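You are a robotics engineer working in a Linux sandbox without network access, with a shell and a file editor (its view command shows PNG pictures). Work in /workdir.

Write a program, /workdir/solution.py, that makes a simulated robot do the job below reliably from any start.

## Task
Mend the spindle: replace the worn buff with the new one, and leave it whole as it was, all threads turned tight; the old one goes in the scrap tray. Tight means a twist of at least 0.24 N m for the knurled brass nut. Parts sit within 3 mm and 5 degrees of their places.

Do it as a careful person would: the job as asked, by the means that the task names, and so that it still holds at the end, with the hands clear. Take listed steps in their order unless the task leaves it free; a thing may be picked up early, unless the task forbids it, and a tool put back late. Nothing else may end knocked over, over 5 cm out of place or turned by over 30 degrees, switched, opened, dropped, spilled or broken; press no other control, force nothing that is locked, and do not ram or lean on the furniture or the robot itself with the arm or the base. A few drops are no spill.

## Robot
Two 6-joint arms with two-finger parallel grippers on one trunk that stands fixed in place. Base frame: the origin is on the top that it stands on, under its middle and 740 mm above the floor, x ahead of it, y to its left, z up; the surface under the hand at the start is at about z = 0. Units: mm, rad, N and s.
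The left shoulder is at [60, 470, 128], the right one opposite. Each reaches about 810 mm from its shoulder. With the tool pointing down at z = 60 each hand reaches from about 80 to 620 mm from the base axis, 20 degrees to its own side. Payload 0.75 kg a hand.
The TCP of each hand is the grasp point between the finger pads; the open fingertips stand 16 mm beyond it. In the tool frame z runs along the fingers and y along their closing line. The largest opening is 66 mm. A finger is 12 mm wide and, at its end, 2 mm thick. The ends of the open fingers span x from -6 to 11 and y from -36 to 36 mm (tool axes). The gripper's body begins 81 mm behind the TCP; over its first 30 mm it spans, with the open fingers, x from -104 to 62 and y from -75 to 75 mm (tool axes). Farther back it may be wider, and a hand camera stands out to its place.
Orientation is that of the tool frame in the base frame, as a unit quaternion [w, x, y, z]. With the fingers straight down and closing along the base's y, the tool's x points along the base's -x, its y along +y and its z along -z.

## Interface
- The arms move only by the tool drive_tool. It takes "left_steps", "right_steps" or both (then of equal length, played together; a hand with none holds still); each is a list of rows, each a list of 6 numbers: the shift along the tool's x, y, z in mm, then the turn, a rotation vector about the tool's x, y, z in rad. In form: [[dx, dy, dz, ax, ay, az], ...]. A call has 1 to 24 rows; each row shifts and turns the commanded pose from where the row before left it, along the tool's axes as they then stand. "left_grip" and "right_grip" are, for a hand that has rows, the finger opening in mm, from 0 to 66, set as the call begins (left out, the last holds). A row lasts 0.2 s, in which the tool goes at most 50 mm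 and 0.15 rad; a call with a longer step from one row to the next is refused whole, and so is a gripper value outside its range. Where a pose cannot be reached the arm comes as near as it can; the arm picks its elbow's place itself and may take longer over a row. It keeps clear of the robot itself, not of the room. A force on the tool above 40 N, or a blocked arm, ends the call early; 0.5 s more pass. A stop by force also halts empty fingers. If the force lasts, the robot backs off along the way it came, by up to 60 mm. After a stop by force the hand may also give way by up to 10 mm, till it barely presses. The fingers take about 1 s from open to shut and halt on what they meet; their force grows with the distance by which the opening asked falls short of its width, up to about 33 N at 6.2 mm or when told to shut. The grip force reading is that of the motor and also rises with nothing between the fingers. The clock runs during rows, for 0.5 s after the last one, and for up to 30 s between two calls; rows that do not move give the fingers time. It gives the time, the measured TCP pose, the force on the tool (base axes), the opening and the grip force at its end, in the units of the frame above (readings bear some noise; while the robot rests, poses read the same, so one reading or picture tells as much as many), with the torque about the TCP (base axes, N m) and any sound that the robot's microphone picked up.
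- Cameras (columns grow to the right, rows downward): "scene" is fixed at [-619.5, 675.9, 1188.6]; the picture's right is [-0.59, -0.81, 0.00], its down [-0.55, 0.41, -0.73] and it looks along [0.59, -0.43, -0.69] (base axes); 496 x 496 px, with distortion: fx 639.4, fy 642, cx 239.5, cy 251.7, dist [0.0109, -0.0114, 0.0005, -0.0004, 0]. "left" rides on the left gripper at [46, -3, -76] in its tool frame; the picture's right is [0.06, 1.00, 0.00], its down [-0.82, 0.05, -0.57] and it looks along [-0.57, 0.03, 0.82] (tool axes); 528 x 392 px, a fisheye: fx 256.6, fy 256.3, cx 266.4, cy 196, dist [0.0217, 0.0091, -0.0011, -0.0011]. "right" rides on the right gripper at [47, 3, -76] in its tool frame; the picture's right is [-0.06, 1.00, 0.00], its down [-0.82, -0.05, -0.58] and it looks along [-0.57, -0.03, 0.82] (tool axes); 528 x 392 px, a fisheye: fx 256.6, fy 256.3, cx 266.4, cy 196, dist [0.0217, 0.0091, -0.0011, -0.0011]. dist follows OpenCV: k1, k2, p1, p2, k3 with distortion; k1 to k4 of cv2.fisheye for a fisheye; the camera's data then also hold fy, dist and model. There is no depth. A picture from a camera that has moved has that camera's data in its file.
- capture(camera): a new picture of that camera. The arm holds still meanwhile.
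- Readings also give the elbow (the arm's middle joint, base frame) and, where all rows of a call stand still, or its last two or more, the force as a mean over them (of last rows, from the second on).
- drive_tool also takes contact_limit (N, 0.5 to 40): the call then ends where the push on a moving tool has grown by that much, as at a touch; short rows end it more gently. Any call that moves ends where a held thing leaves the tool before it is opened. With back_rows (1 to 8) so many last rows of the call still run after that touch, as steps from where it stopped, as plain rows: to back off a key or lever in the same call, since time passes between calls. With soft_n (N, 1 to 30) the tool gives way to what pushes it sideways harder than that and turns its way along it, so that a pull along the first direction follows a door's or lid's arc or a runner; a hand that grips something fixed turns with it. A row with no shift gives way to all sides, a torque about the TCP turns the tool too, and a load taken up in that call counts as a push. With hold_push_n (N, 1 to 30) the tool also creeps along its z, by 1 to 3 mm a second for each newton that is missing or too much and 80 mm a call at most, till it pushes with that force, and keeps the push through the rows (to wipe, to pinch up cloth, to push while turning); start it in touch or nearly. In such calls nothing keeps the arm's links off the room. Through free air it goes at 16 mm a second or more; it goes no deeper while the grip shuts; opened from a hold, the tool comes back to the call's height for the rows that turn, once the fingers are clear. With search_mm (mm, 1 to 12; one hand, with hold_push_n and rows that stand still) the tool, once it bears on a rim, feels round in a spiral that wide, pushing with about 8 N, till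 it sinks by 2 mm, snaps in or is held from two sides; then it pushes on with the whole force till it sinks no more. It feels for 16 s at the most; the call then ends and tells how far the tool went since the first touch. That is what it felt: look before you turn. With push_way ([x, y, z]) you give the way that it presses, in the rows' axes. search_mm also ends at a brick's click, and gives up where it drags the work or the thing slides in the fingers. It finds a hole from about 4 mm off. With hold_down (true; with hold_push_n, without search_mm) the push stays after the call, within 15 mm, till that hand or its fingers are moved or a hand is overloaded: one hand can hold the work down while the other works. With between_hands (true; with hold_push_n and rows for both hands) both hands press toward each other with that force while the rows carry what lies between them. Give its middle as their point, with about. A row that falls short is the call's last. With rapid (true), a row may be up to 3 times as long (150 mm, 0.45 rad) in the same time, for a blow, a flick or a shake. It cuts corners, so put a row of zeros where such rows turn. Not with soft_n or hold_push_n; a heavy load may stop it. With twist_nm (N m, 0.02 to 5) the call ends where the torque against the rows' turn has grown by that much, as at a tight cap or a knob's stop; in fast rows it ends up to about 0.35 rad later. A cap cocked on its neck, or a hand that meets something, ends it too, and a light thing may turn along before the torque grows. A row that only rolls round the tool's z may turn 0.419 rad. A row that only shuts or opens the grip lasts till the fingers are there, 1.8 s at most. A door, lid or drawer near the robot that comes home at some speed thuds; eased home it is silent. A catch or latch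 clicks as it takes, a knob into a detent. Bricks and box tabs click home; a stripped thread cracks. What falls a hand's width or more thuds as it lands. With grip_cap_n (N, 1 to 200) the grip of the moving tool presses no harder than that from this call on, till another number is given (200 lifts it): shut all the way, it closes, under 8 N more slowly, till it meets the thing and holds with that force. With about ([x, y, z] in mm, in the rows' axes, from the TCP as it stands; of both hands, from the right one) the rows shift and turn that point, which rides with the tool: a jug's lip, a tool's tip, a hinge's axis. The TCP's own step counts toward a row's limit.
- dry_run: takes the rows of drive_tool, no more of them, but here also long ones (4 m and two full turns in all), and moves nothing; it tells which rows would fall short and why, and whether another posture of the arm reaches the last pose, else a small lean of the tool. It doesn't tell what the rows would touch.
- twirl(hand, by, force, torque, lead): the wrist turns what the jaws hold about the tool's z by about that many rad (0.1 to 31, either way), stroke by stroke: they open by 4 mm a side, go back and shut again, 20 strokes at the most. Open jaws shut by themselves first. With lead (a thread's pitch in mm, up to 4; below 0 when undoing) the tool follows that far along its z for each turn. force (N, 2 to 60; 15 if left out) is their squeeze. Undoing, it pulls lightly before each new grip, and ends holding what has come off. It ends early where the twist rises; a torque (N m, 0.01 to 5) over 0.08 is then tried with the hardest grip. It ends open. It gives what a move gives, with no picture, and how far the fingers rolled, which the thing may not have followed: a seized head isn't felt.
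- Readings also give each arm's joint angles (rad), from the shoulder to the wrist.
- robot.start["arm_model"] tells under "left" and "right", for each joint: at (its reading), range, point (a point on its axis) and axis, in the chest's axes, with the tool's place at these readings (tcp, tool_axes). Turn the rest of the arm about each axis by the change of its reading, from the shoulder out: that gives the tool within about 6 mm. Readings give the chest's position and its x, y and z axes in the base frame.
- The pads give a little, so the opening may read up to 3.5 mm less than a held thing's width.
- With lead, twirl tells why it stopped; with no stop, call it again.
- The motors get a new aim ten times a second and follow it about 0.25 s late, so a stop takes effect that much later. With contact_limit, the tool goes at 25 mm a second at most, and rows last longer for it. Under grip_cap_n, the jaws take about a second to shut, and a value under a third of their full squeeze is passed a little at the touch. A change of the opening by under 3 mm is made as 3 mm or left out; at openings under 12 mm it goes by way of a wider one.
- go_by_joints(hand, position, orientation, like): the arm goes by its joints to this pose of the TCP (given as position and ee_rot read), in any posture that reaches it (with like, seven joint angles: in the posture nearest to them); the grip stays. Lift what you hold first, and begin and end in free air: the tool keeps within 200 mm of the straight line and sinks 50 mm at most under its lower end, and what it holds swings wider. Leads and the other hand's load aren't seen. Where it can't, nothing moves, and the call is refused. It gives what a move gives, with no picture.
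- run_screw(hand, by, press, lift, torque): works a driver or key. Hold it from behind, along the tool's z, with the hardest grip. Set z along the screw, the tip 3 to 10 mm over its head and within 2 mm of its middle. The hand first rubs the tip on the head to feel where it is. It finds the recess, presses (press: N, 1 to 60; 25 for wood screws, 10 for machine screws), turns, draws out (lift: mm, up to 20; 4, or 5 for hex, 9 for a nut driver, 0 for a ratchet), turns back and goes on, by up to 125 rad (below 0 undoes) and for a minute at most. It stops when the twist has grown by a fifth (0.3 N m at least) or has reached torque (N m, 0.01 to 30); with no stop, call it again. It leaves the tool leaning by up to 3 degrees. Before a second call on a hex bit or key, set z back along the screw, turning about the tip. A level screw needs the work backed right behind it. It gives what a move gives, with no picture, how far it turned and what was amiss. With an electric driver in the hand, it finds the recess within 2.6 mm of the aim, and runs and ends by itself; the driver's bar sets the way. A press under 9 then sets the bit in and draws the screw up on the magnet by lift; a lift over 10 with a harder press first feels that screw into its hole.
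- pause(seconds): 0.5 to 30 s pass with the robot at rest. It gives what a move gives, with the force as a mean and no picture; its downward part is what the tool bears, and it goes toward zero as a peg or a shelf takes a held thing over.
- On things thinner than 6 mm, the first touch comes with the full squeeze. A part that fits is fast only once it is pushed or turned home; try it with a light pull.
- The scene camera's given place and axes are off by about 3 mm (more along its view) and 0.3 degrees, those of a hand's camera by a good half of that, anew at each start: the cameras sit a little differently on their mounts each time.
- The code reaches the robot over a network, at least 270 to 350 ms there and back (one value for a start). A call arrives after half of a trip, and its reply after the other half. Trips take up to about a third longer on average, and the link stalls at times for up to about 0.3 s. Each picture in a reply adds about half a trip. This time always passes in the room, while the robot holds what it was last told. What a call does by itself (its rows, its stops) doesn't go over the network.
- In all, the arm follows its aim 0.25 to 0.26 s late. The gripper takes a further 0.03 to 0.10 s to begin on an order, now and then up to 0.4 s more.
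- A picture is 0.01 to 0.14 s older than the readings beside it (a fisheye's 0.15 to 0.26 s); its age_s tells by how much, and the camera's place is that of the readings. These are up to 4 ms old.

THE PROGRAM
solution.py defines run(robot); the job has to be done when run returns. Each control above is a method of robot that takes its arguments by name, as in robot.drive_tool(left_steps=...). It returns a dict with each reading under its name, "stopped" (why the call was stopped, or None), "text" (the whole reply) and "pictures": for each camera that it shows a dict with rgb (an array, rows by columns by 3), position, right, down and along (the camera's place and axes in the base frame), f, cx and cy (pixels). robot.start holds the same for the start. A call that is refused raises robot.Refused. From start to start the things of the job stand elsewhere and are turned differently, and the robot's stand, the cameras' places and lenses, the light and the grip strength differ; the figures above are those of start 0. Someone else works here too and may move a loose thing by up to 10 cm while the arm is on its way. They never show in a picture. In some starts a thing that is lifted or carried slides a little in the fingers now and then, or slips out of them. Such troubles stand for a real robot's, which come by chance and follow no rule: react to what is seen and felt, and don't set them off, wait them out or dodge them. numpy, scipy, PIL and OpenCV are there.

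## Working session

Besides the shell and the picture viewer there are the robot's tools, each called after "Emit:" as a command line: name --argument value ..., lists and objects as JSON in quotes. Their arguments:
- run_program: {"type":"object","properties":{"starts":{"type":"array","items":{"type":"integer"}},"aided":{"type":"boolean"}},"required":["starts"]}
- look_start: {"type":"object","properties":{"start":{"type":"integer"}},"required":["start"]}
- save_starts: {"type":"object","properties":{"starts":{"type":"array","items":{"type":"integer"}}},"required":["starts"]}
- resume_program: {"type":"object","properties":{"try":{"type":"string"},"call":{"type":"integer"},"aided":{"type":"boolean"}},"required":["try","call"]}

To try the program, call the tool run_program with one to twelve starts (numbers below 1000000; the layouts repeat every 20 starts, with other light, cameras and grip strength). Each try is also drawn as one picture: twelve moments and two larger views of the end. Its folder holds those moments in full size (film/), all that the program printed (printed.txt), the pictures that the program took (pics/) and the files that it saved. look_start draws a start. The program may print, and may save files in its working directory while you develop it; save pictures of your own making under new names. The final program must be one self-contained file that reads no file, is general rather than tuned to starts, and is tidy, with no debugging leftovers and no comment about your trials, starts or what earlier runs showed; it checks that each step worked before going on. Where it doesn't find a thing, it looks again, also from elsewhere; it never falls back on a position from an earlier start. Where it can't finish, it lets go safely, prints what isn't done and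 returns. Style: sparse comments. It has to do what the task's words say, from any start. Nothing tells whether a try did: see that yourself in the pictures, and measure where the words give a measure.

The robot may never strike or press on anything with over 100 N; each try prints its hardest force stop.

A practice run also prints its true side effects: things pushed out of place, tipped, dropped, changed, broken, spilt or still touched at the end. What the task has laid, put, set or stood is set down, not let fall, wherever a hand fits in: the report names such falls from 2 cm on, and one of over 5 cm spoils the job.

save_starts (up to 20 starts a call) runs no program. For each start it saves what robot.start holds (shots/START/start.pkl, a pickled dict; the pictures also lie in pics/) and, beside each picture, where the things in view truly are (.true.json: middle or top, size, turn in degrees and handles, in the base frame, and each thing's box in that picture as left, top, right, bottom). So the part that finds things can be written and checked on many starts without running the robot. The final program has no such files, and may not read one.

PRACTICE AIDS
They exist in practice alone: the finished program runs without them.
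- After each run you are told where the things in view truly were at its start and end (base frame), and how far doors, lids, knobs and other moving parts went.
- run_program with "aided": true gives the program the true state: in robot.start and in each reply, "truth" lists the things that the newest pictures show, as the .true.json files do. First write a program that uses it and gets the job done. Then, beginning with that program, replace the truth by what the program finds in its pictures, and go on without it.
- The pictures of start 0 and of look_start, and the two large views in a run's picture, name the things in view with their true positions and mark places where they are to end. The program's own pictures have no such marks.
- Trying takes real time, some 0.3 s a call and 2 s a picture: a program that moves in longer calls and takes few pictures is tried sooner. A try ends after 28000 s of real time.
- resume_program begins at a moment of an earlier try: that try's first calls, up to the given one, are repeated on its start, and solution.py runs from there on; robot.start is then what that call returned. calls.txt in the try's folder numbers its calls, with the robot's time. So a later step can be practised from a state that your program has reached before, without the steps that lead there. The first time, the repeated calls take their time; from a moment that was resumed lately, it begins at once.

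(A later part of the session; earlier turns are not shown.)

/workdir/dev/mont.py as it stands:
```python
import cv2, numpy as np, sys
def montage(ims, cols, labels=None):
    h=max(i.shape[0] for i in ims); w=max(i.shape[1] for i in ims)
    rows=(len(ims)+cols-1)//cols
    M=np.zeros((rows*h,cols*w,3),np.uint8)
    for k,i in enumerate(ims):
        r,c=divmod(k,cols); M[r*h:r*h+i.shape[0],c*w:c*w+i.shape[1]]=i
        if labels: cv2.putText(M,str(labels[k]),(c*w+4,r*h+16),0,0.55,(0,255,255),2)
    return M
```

View /workdir/view/scenes0.png

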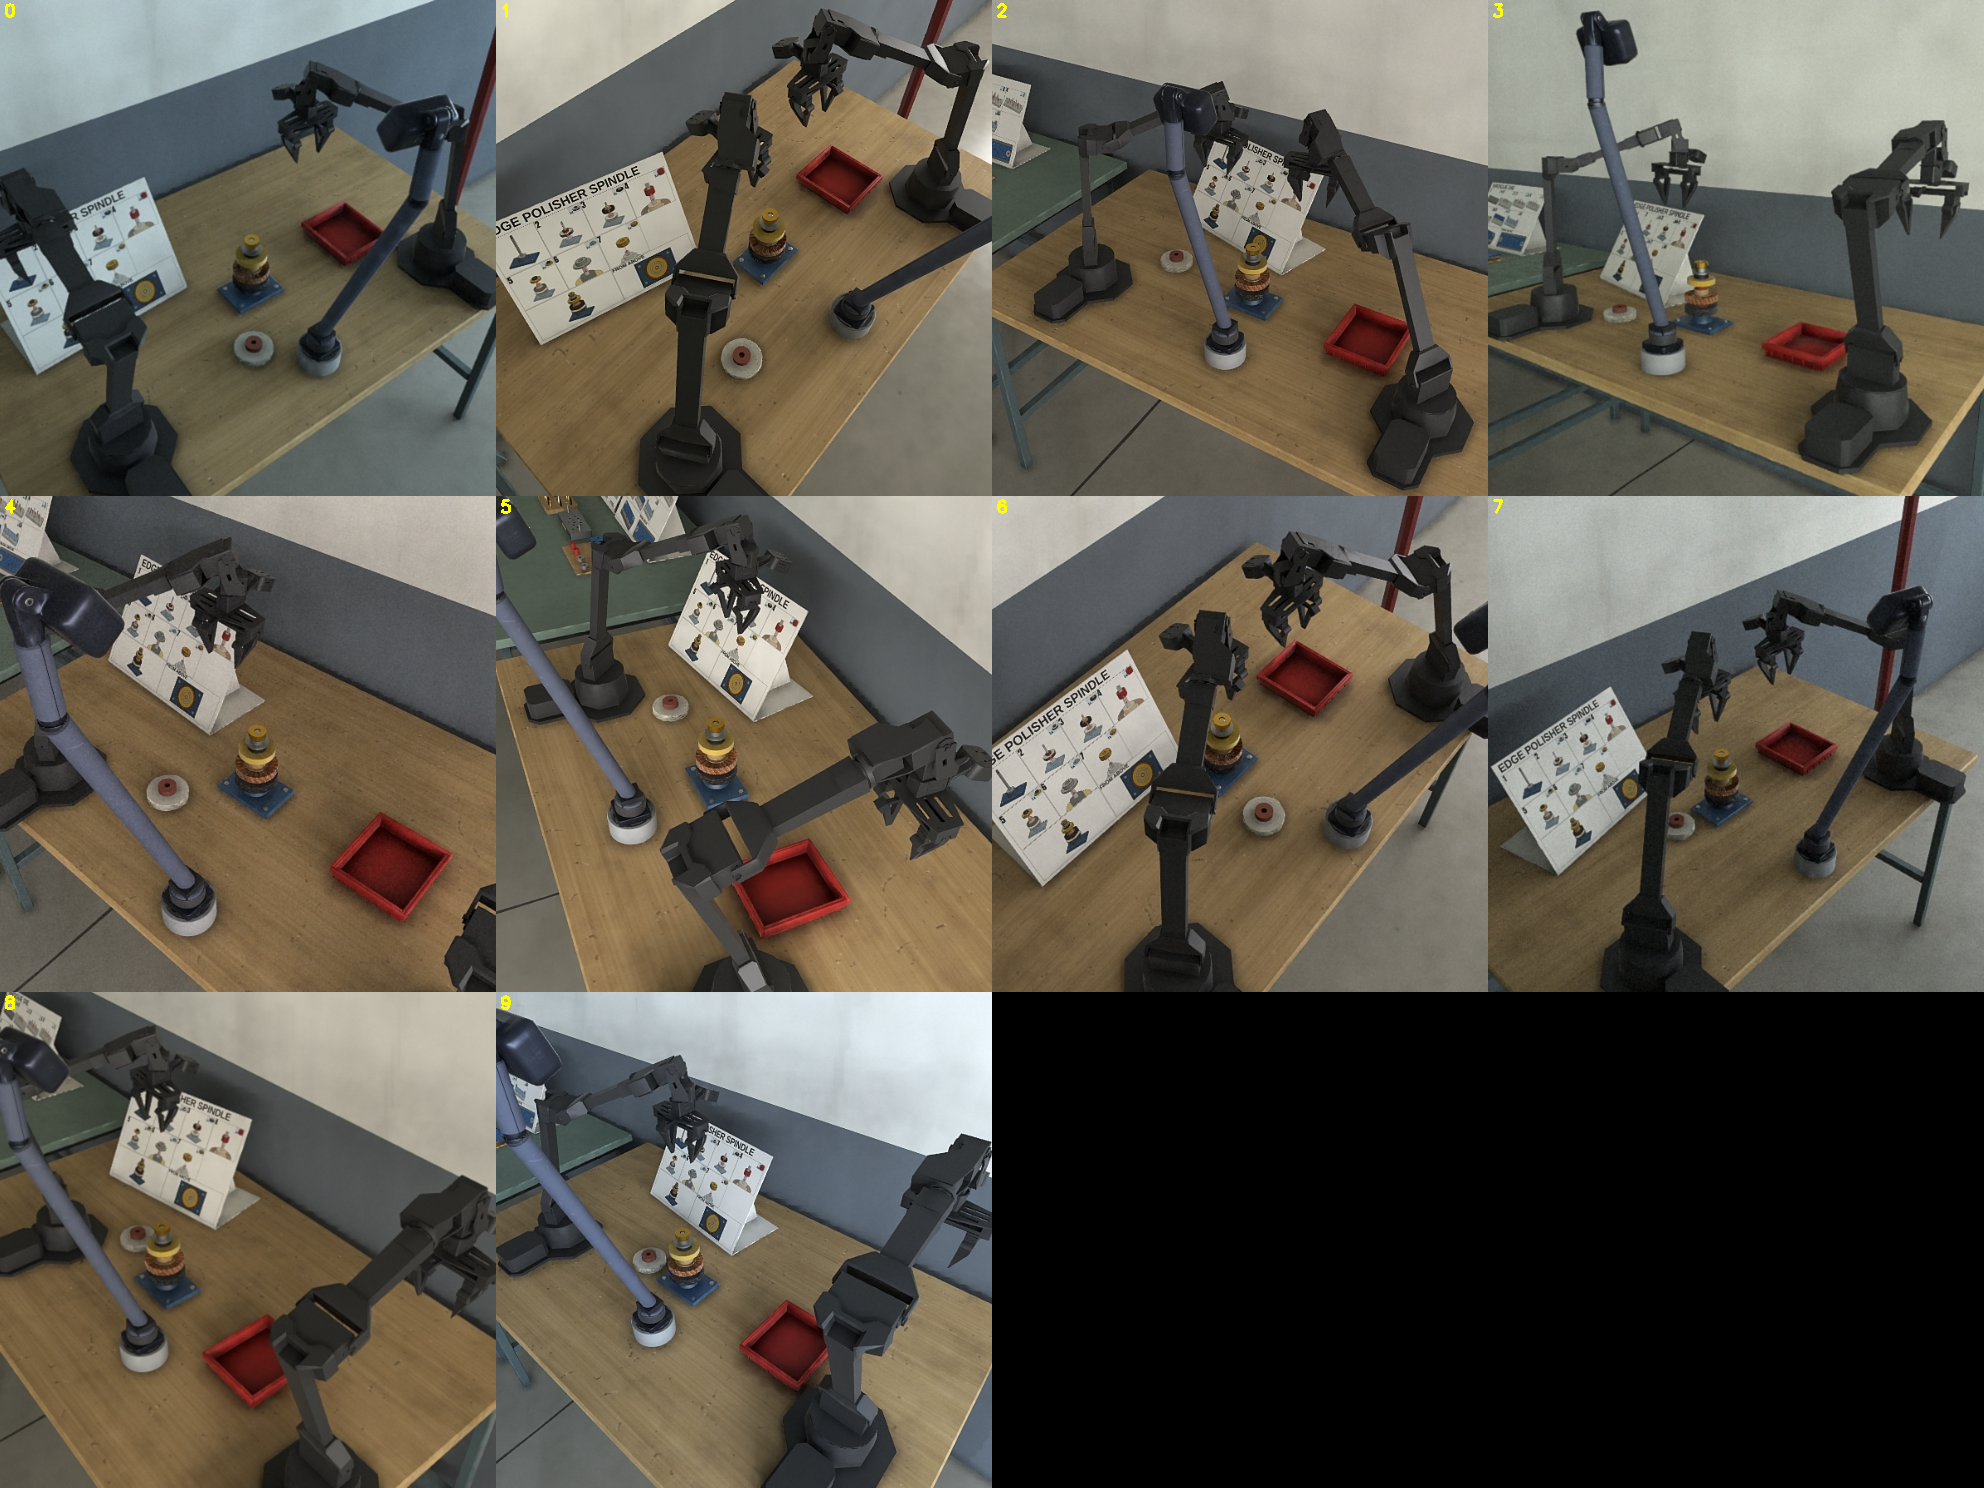

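View /workdir/view/scenes1.png

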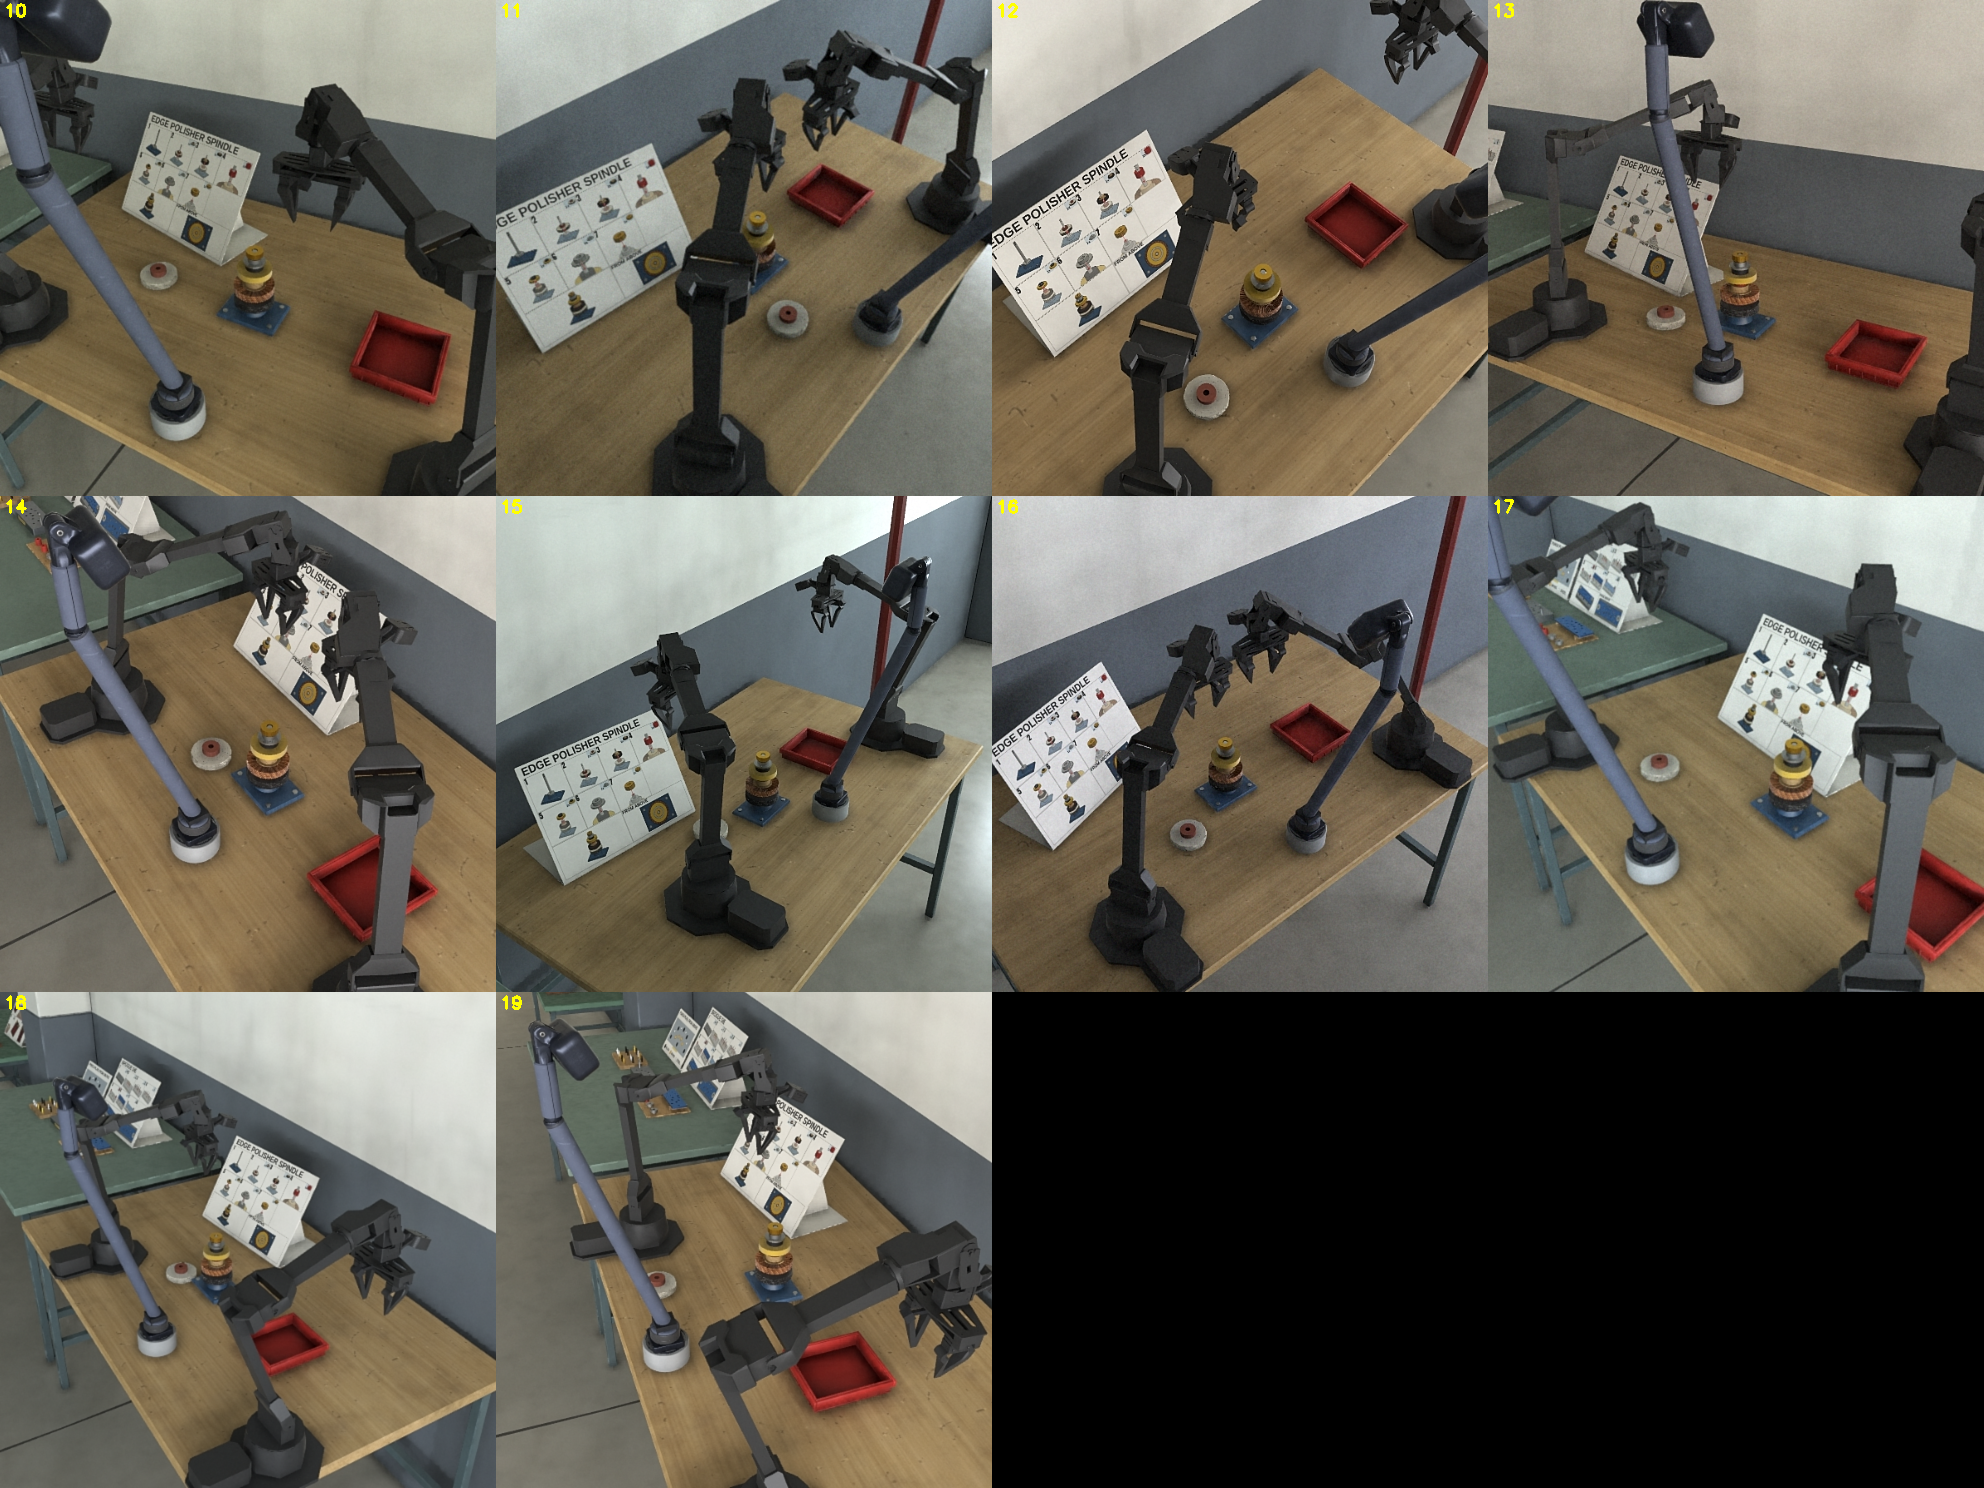

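View /workdir/view/z0.png

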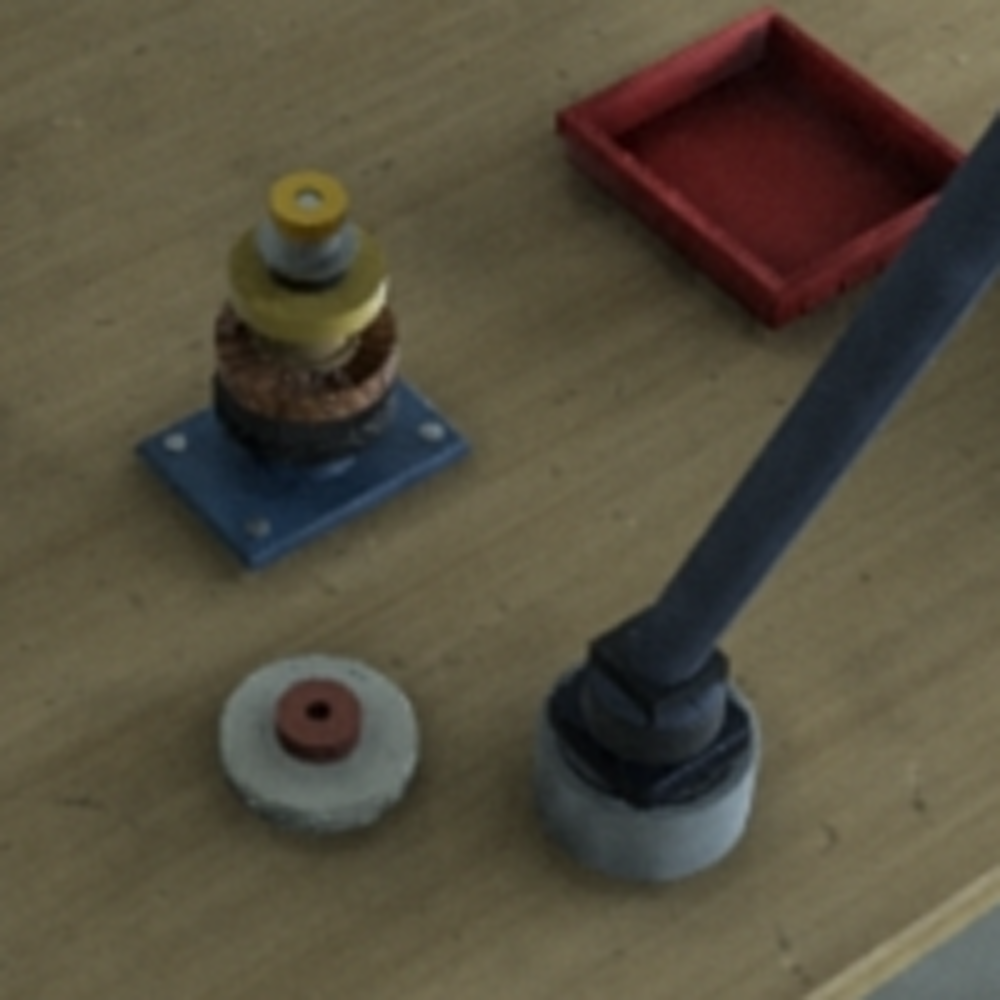

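```bash
cd /workdir; cat > solution.py <<'E'
import numpy as np, os, pickle, time
from scipy.spatial.transform import Rotation as Rot

def pose(r,h):
    q=r[h+'_ee_rot']
    return np.array(r[h+'_position'],float), Rot.from_quat([q[1],q[2],q[3],q[0]]).as_matrix()
DOWN=np.diag([-1.,1,-1])
def ori(yaw,pitch):
    return Rot.from_euler('z',yaw,degrees=True).as_matrix()@Rot.from_euler('y',-pitch,degrees=True).as_matrix()@DOWN
def rows(p0,R0,p1,R1,step=35,turn=0.12):
    rv=Rot.from_matrix(R0.T@R1).as_rotvec()
    n=int(max(1,np.ceil(np.linalg.norm(p1-p0)/step),np.ceil(np.linalg.norm(rv)/turn)))
    out=[];R=R0
    for i in range(n):
        out.append([*map(float,R.T@(p1-p0)/n),*map(float,rv/n)]); R=R@Rot.from_rotvec(rv/n).as_matrix()
    return out
def run(robot):
    print(os.getcwd(), os.listdir('.'), os.path.exists('/workdir/dev'))
    print([a for a in dir(robot) if not a.startswith('_')])
    r=robot.start
    print(r.get('truth'))
    h='left'
    cp,cR=pose(r,h)
    log=[]
    def go(p,R,**k):
        nonlocal r,cp,cR
        p=np.array(p,float)
        rs=rows(cp,cR,p,R)
        t=time.time()
        while rs:
            r=robot.drive_tool(left_steps=rs[:24],**k); rs=rs[24:]
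        cp,cR=p,R
        mp,mR=pose(r,h)
        print('go',p,'err',np.round(mp-p,1),np.round(np.degrees(Rot.from_matrix(mR@R.T).as_rotvec()),2),r['stopped'],r['left_wrist_force'],list(r['pictures']),round(time.time()-t,2))
    def cap(c='left'):
        t=time.time()
        x=robot.capture(camera=c); log.append(x); print('cap',round(time.time()-t,2))
        return x
    go([250,350,300],ori(0,0))
    print(r['text'])
    x=cap(); print(x['text'], x.get('truth'))
    for i in range(3):
        r=robot.drive_tool(left_steps=[[0]*6]); print(r['left_position'],r['clock'])
    go([290,350,230],ori(0,35)); cap()
    go([260,100,280],ori(-60,0)); cap()
    go([260,0,280],ori(-67,0)); cap()
    go([260,0,215],ori(-67,0)); cap()
    go([260,0,260],ori(-67,0))
    go([230,75,200],ori(-67,30)); cap()
    go([230,75,130],ori(-67,45)); cap()
    go([230,75,90],ori(-67,55)); cap()
    cap('scene')
    go([200,120,150],ori(-67,30))
    go([104,108,120],ori(-83,0)); cap()
    go([104,108,60],ori(-83,0)); cap()
    go([96,170,60],ori(-83,45)); cap()
    print(robot.dry_run(left_steps=[[0,0,-50,0,0,0],[0,0,900,0,0,0]]))
    pickle.dump(log,open('log.pkl','wb'))
E
```

```text
(no output)
```

Emit:
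run_program --starts '[0]' --aided true

```text
start 0: the program ran to its end; ended at 32 s after 29 calls; force stops 0; side effects: none; picture: runs/002_start0/film.png
truly, at the start (base frame, mm): buff middle [104.0, 108.0, 16.0], turned -61.0 degrees; round horsehair brush middle [260.0, 0.0, 88.0], turned -90.0 degrees; felt burnisher middle [260.0, 0.0, 134.0], turned -90.0 degrees; clamping flange middle [260.0, 0.0, 155.0], turned -90.0 degrees; knurled brass nut middle [260.0, 0.0, 170.0], turned -90.0 degrees; worn buff middle [260.0, 0.0, 56.0], turned -90.0 degrees; scrap tray top [270.0, -330.0, 4.0], turned -90.0 degrees; leaflet middle [445.0, 340.0, 133.0], turned -86.0 degrees; scrap tray middle [270.0, -330.0, 18.0], turned -90.0 degrees
truly, at the end (base frame, mm): buff middle [104.0, 108.0, 16.0], turned -61.0 degrees; round horsehair brush middle [260.0, 0.0, 88.0], turned -90.0 degrees; spindle spacer middle [260.0, 0.0, 112.0], turned -90.0 degrees; felt burnisher middle [260.0, 0.0, 134.0], turned -90.0 degrees; clamping flange middle [260.0, 0.0, 155.0], turned -90.0 degrees; knurled brass nut middle [260.0, 0.0, 170.0], turned -90.0 degrees; worn buff middle [260.0, 0.0, 56.0], turned -90.0 degrees; scrap tray top [270.0, -330.0, 4.0], turned -90.0 degrees; scrap tray middle [270.0, -330.0, 18.0], turned -90.0 degrees; leaflet middle [445.0, 340.0, 133.0], turned -86.0 degrees
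27 -0.57  1.91] None [-3.2, 7.6, -3.2] [] 0.73
go [230.  75. 200.] err [-3.4 19.8 -6.4] [ 1.7  -0.08  1.3 ] None [1.3, -3.9, 0.4] [] 1.14
cap 0.75
go [230.  75. 130.] err [-0.9 22.3  0.2] [ 0.95 -0.7   1.31] None [0.1, 0.0, 1.8] [] 0.86
cap 0.74
go [230.  75.  90.] err [-0.8 20.2  2.7] [ 1.18 -0.44  1.  ] None [-0.4, -0.9, 2.1] [] 0.87
cap 0.85
cap 0.68
go [200. 120. 150.] err [ 2.2 24.4 -9.3] [2.31 0.05 1.99] None [-0.3, 0.0, -3.2] [] 1.12
go [104. 108. 120.] err [ 0.6 22.9 -1. ] [ 1.26 -0.65  1.92] None [0.4, 3.8, -1.5] [] 1.02
cap 0.76
go [104. 108.  60.] err [ 1.  17.8  4.6] [ 0.69 -0.61  1.44] None [0.2, -0.2, 1.8] [] 0.78
cap 0.89
go [ 96. 170.  60.] err [ 2.1 15.9  1.6] [ 4.07 -0.11  1.67] None [2.3, -3.8, -0.9] [] 1.56
cap 0.77
{'stopped': None, 'text': "left hand would fall short: row 2 (row 2: the arm can't take that pose from this posture; short by 849.0 mm and 0.0 rad; no clear posture reaches the last pose from here)", 'left hand would fall short': "row 2 (row 2: the arm can't take that pose from this posture; short by 849.0 mm and 0.0 rad; no clear posture reaches the last pose from here)", 'truth': [{'name': 'buff', 'centre': [104.0, 108.0, 16.0], 'size': [89.0, 89.0, 32.0], 'yaw': -61.0, 'tilt': 0, 'foot_top_z': [0.0, 32.0]}, {'name': 'round horsehair brush', 'centre': [260.0, 0.0, 88.0], 'size': [90.0, 90.0, 32.0], 'yaw': -90.0, 'tilt': 0, 'foot_top_z': [72.0, 104.0]}, {'name': 'spindle spacer', 'centre': [260.0, 0.0, 112.0], 'size': [28.0, 28.0, 16.0], 'yaw': -90.0, 'tilt': 0, 'foot_top_z': [104.0, 120.0]}, {'name': 'felt burnisher', 'centre': [260.0, 0.0, 134.0], 'size': [76.0, 76.0, 28.0], 'yaw': -90.0, 'tilt': 0, 'foot_top_z': [120.0, 148.0]}, {'name': 'clamping flange', 'centre': [260.0, 0.0, 155.0], 'size': [48.0, 48.0, 14.0], 'yaw': -90.0, 'tilt':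 0, 'foot_top_z': [148.0, 162.0]}, {'name': 'knurled brass nut', 'centre': [260.0, 0.0, 170.0], 'size': [36.0, 36.0, 16.0], 'yaw': -90.0, 'tilt': 0, 'foot_top_z': [162.0, 178.0]}, {'name': 'worn buff', 'centre': [260.0, 0.0, 56.0], 'size': [89.0, 89.0, 32.0], 'yaw': -90.0, 'tilt': 0, 'foot_top_z': [40.0, 72.0]}, {'name': 'scrap tray', 'top': [270.0, -330.0, 4.0], 'size': [130.0, 150.0], 'yaw': -90.0}, {'name': 'scrap tray', 'centre': [270.0, -330.0, 18.0], 'size': [150.0, 170.0, 35.0], 'yaw': -90.0, 'tilt': 0, 'foot_top_z': [0.0, 35.0]}, {'name': 'leaflet', 'centre': [445.0, 340.0, 133.0], 'size': [420.0, 193.0, 265.0], 'yaw': -86.0, 'tilt': 0, 'foot_top_z': [0.0, 265.0]}], 'pictures': {}}
```

```bash
cd /workdir; ls -R runs | head -70; cut -c1-400 runs/002_start0/printed.txt; cat runs/002_start0/calls.txt | cut -c1-200 | head -40
```

```text
runs:
002_start0

runs/002_start0:
calls.txt
film
film.png
log.pkl
pics
printed.txt
solution.py

runs/002_start0/film:
00_0s.png
01_5s.png
02_5s.png
03_10s.png
04_16s.png
05_16s.png
06_22s.png
07_22s.png
08_22s.png
09_28s.png
10_28s.png
11_32s.png

runs/002_start0/pics:
000_left.json
000_left.png
000_right.json
000_right.png
000_scene.json
000_scene.png
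002_left.json
002_left.png
008_left.json
008_left.png
011_left.json
011_left.png
013_left.json
013_left.png
015_left.json
015_left.png
019_left.json
019_left.png
021_left.json
021_left.png
024_left.json
024_left.png
025_scene.json
025_scene.png
028_left.json
028_left.png
031_left.json
031_left.png
033_left.json
033_left.png
/workdir/runs/002_start0 ['.link', 'solution.py', 'printed.txt', 'pics'] True
['Refused', 'start']
[{'name': 'buff', 'centre': [104.0, 108.0, 16.0], 'size': [89.0, 89.0, 32.0], 'yaw': -61.0, 'tilt': 0, 'foot_top_z': [0.0, 32.0]}, {'name': 'round horsehair brush', 'centre': [260.0, 0.0, 88.0], 'size': [90.0, 90.0, 32.0], 'yaw': -90.0, 'tilt': 0, 'foot_top_z': [72.0, 104.0]}, {'name': 'felt burnisher', 'centre': [260.0, 0.0, 134.0], 'size': [76.0, 76.0, 28.0], 'yaw': -90.0, 'tilt': 0, 'foot_top_z
go [250. 350. 300.] err [ 2.4 -0.6  1.3] [ 0.34  0.   -0.23] None [1.9, -0.9, 2.8] [] 0.77
clock: 1.5
left_position: [252.4, 349.4, 301.3]
left_ee_rot: [0.0, 0.002, 1.0, 0.003]
left_wrist_force: [1.9, -0.9, 2.8]
left_moment: [0.0, 0.03, -0.11]
left_finger_gap: 66.1
left_gripper_force: 0.0
left_joint angles: [0.564, -0.403, 0.0, 1.726, -0.003, 1.822, 0.557]
left_elbow: [7.3, 504.0, 427.1]
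right_position: [298.4, -189.7, 329.8]
right_ee_rot: [-0.007, -0.002, 1.0, -0.009]
right_wrist_force: [-2.5, -2.1, -3.6]
right_moment: [0.04, -0.01, -0.03]
right_finger_gap: 66.1
right_gripper_force: 0.2
right_joint angles: [0.866, 0.115, 0.0, 1.079, 0.0, 1.97, 0.862]
right_elbow: [121.0, -398.9, 419.0]
left joints allow a turn about the tool's z of: [3.491, -2.443]
chest position: [-0.1, -0.0, 127.9]
chest axes: [[1.0, 0.0, 0.0], [0.0, 1.0, 0.0], [0.0, 0.0, 1.0]]
cap 0.78
taken [{'name': 'buff', 'centre': [104.0, 108.0, 16.0], 'size': [89.0, 89.0, 32.0], 'yaw': -61.0, 'tilt': 0, 'foot_top_z': [0.0, 32.0]}, {'name': 'round horsehair brush', 'centre': [260.0, 0.0, 88.0], 'size': [90.0, 90.0, 32.0], 'yaw': -90.0, 'tilt': 0, 'foot_top_z': [72.0, 104.0]}, {'name': 'felt burnisher', 'centre': [260.0, 0.0, 134.0], 'size': [76.0, 76.0, 28.0], 'yaw': -90.0, 'tilt': 0, 'foot
[252.3, 349.3, 300.6] 3.0
[252.2, 349.3, 300.4] 4.0
[252.1, 349.3, 300.3] 5.1
go [290. 350. 230.] err [ 0.6  0.  -0.3] [0.58 0.45 0.06] None [2.9, -1.1, 2.2] [] 1.27
cap 0.75
go [260. 100. 280.] err [-1.1  2.5 -5.5] [ 0.99 -0.57  0.92] None [-2.1, 5.1, -3.3] [] 1.61
cap 0.95
go [260.   0. 280.] err [ 1.9 20.1 -5.1] [ 1.18 -0.5   2.07] None [-2.0, 4.0, -1.7] [] 0.88
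cap 0.81
go [260.   0. 215.] err [  2.8  19.2 -13.1] [ 2.13 -0.31  1.75] None [4.0, -8.0, 1.8] [] 0.74
cap 0.7
go [260.   0. 260.] err [ 1.5 21.5 -6.2] [ 1.27 -0.57  1.91] None [-3.2, 7.6, -3.2] [] 0.73
go [230.  75. 200.] err [-3.4 19.8 -6.4] [ 1.7  -0.08  1.3 ] None [1.3, -3.9, 0.4] [] 1.14
cap 0.75
go [230.  75. 130.] err [-0.9 22.3  0.2] [ 0.95 -0.7   1.31] None [0.1, 0.0, 1.8] [] 0.86
cap 0.74
go [230.  75.  90.] err [-0.8 20.2  2.7] [ 1.18 -0.44  1.  ] None [-0.4, -0.9, 2.1] [] 0.87
cap 0.85
cap 0.68
go [200. 120. 150.] err [ 2.2 24.4 -9.3] [2.31 0.05 1.99] None [-0.3, 0.0, -3.2] [] 1.12
go [104. 108. 120.] err [ 0.6 22.9 -1. ] [ 1.26 -0.65  1.92] None [0.4, 3.8, -1.5] [] 1.02
cap 0.76
go [104. 108.  60.] err [ 1.  17.8  4.6] [ 0.69 -0.61  1.44] None [0.2, -0.2, 1.8] [] 0.78
cap 0.89
go [ 96. 170.  60.] err [ 2.1 15.9  1.6] [ 4.07 -0.11  1.67] None [2.3, -3.8, -0.9] [] 1.56
cap 0.77
{'stopped': None, 'text': "left hand would fall short: row 2 (row 2: the arm can't take that pose from this posture; short by 849.0 mm and 0.0 rad; no clear posture reaches the last pose from here)", 'left hand would fall short': "row 2 (row 2: the arm can't take that pose from this posture; short by 849.0 mm and 0.0 rad; no clear posture reaches the last pose from here)", 'truth': [{'name': 'buff
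1 1.5 s drive_tool
2 1.8 s capture
3 3.0 s drive_tool
4 4.0 s drive_tool
5 5.1 s drive_tool
6 7.1 s drive_tool
7 7.5 s capture
8 10.4 s drive_tool
9 10.8 s capture
10 12.5 s drive_tool
11 12.8 s capture
12 14.3 s drive_tool
13 14.6 s capture
14 16.0 s drive_tool
15 17.8 s drive_tool
16 18.2 s capture
17 19.7 s drive_tool
18 20.1 s capture
19 21.6 s drive_tool
20 21.9 s capture
21 22.4 s capture
22 24.4 s drive_tool
23 26.2 s drive_tool
24 26.6 s capture
25 28.0 s drive_tool
26 28.3 s capture
27 31.0 s drive_tool
28 31.3 s capture
29 31.8 s dry_run
```

View /workdir/runs/002_start0/film.png

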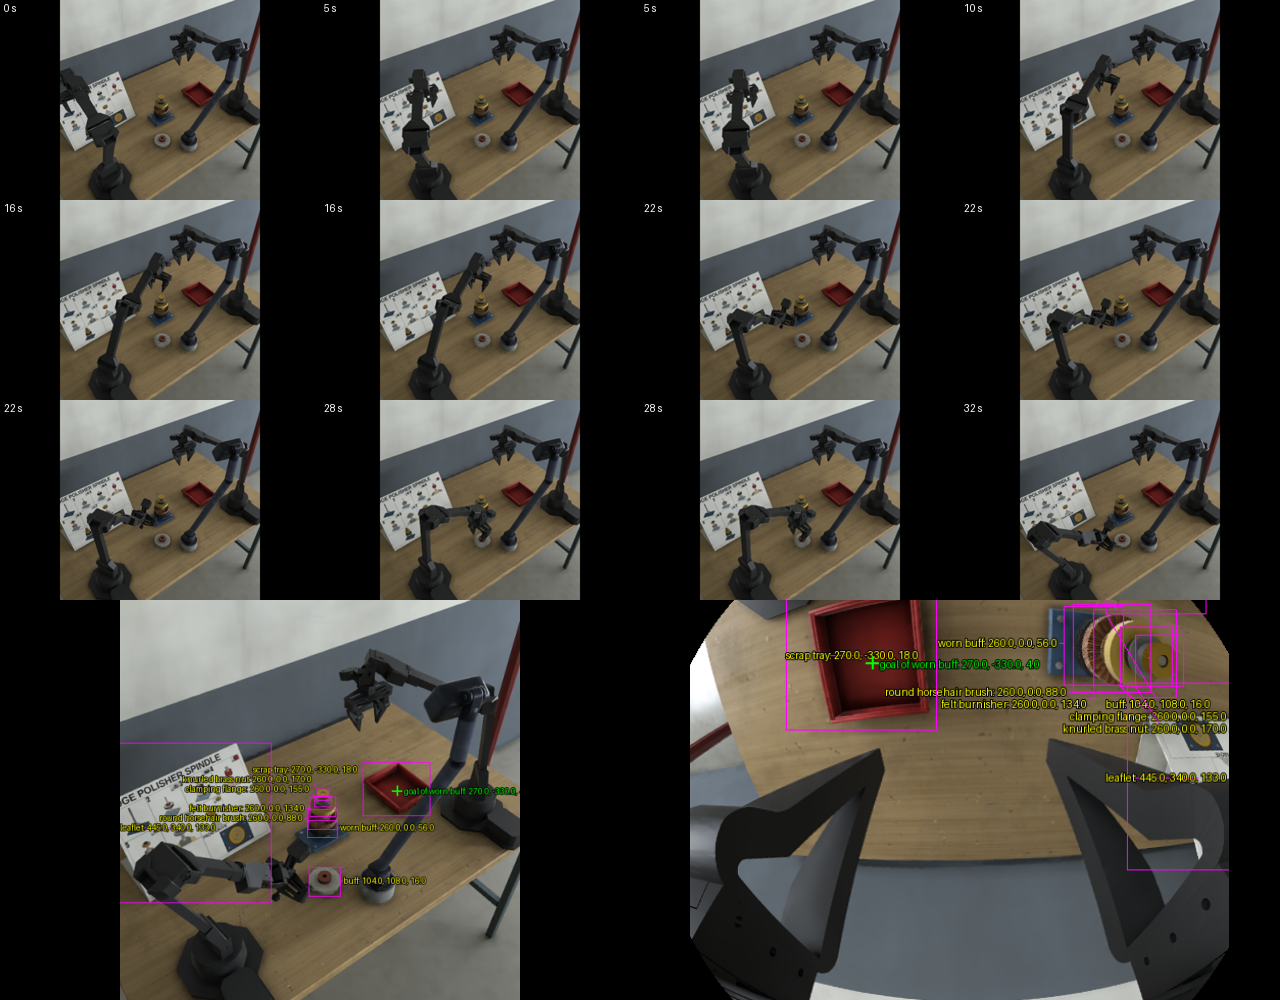

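```bash
cd /workdir; cat > dev/show.py <<'E'
import sys,glob,cv2,os
sys.path.insert(0,os.path.dirname(__file__))
from mont import montage
# show.py rundir out cols scale names...
d,out,cols,sc=sys.argv[1],sys.argv[2],int(sys.argv[3]),float(sys.argv[4])
fs=[]
for n in sys.argv[5:]:
    fs+=sorted(glob.glob(f'{d}/pics/{n}*.png'))
ims=[cv2.resize(cv2.imread(f),None,fx=sc,fy=sc,interpolation=cv2.INTER_CUBIC if sc>1 else cv2.INTER_AREA) for f in fs]
cv2.imwrite(out,montage(ims,cols,[os.path.basename(f)[:-4] for f in fs]))
E
python3 dev/show.py runs/002_start0 view/a.png 2 1.8 008 013 015 019; python3 dev/show.py runs/002_start0 view/b.png 2 1.8 021 024 031 033
```

```text
(no output)
```

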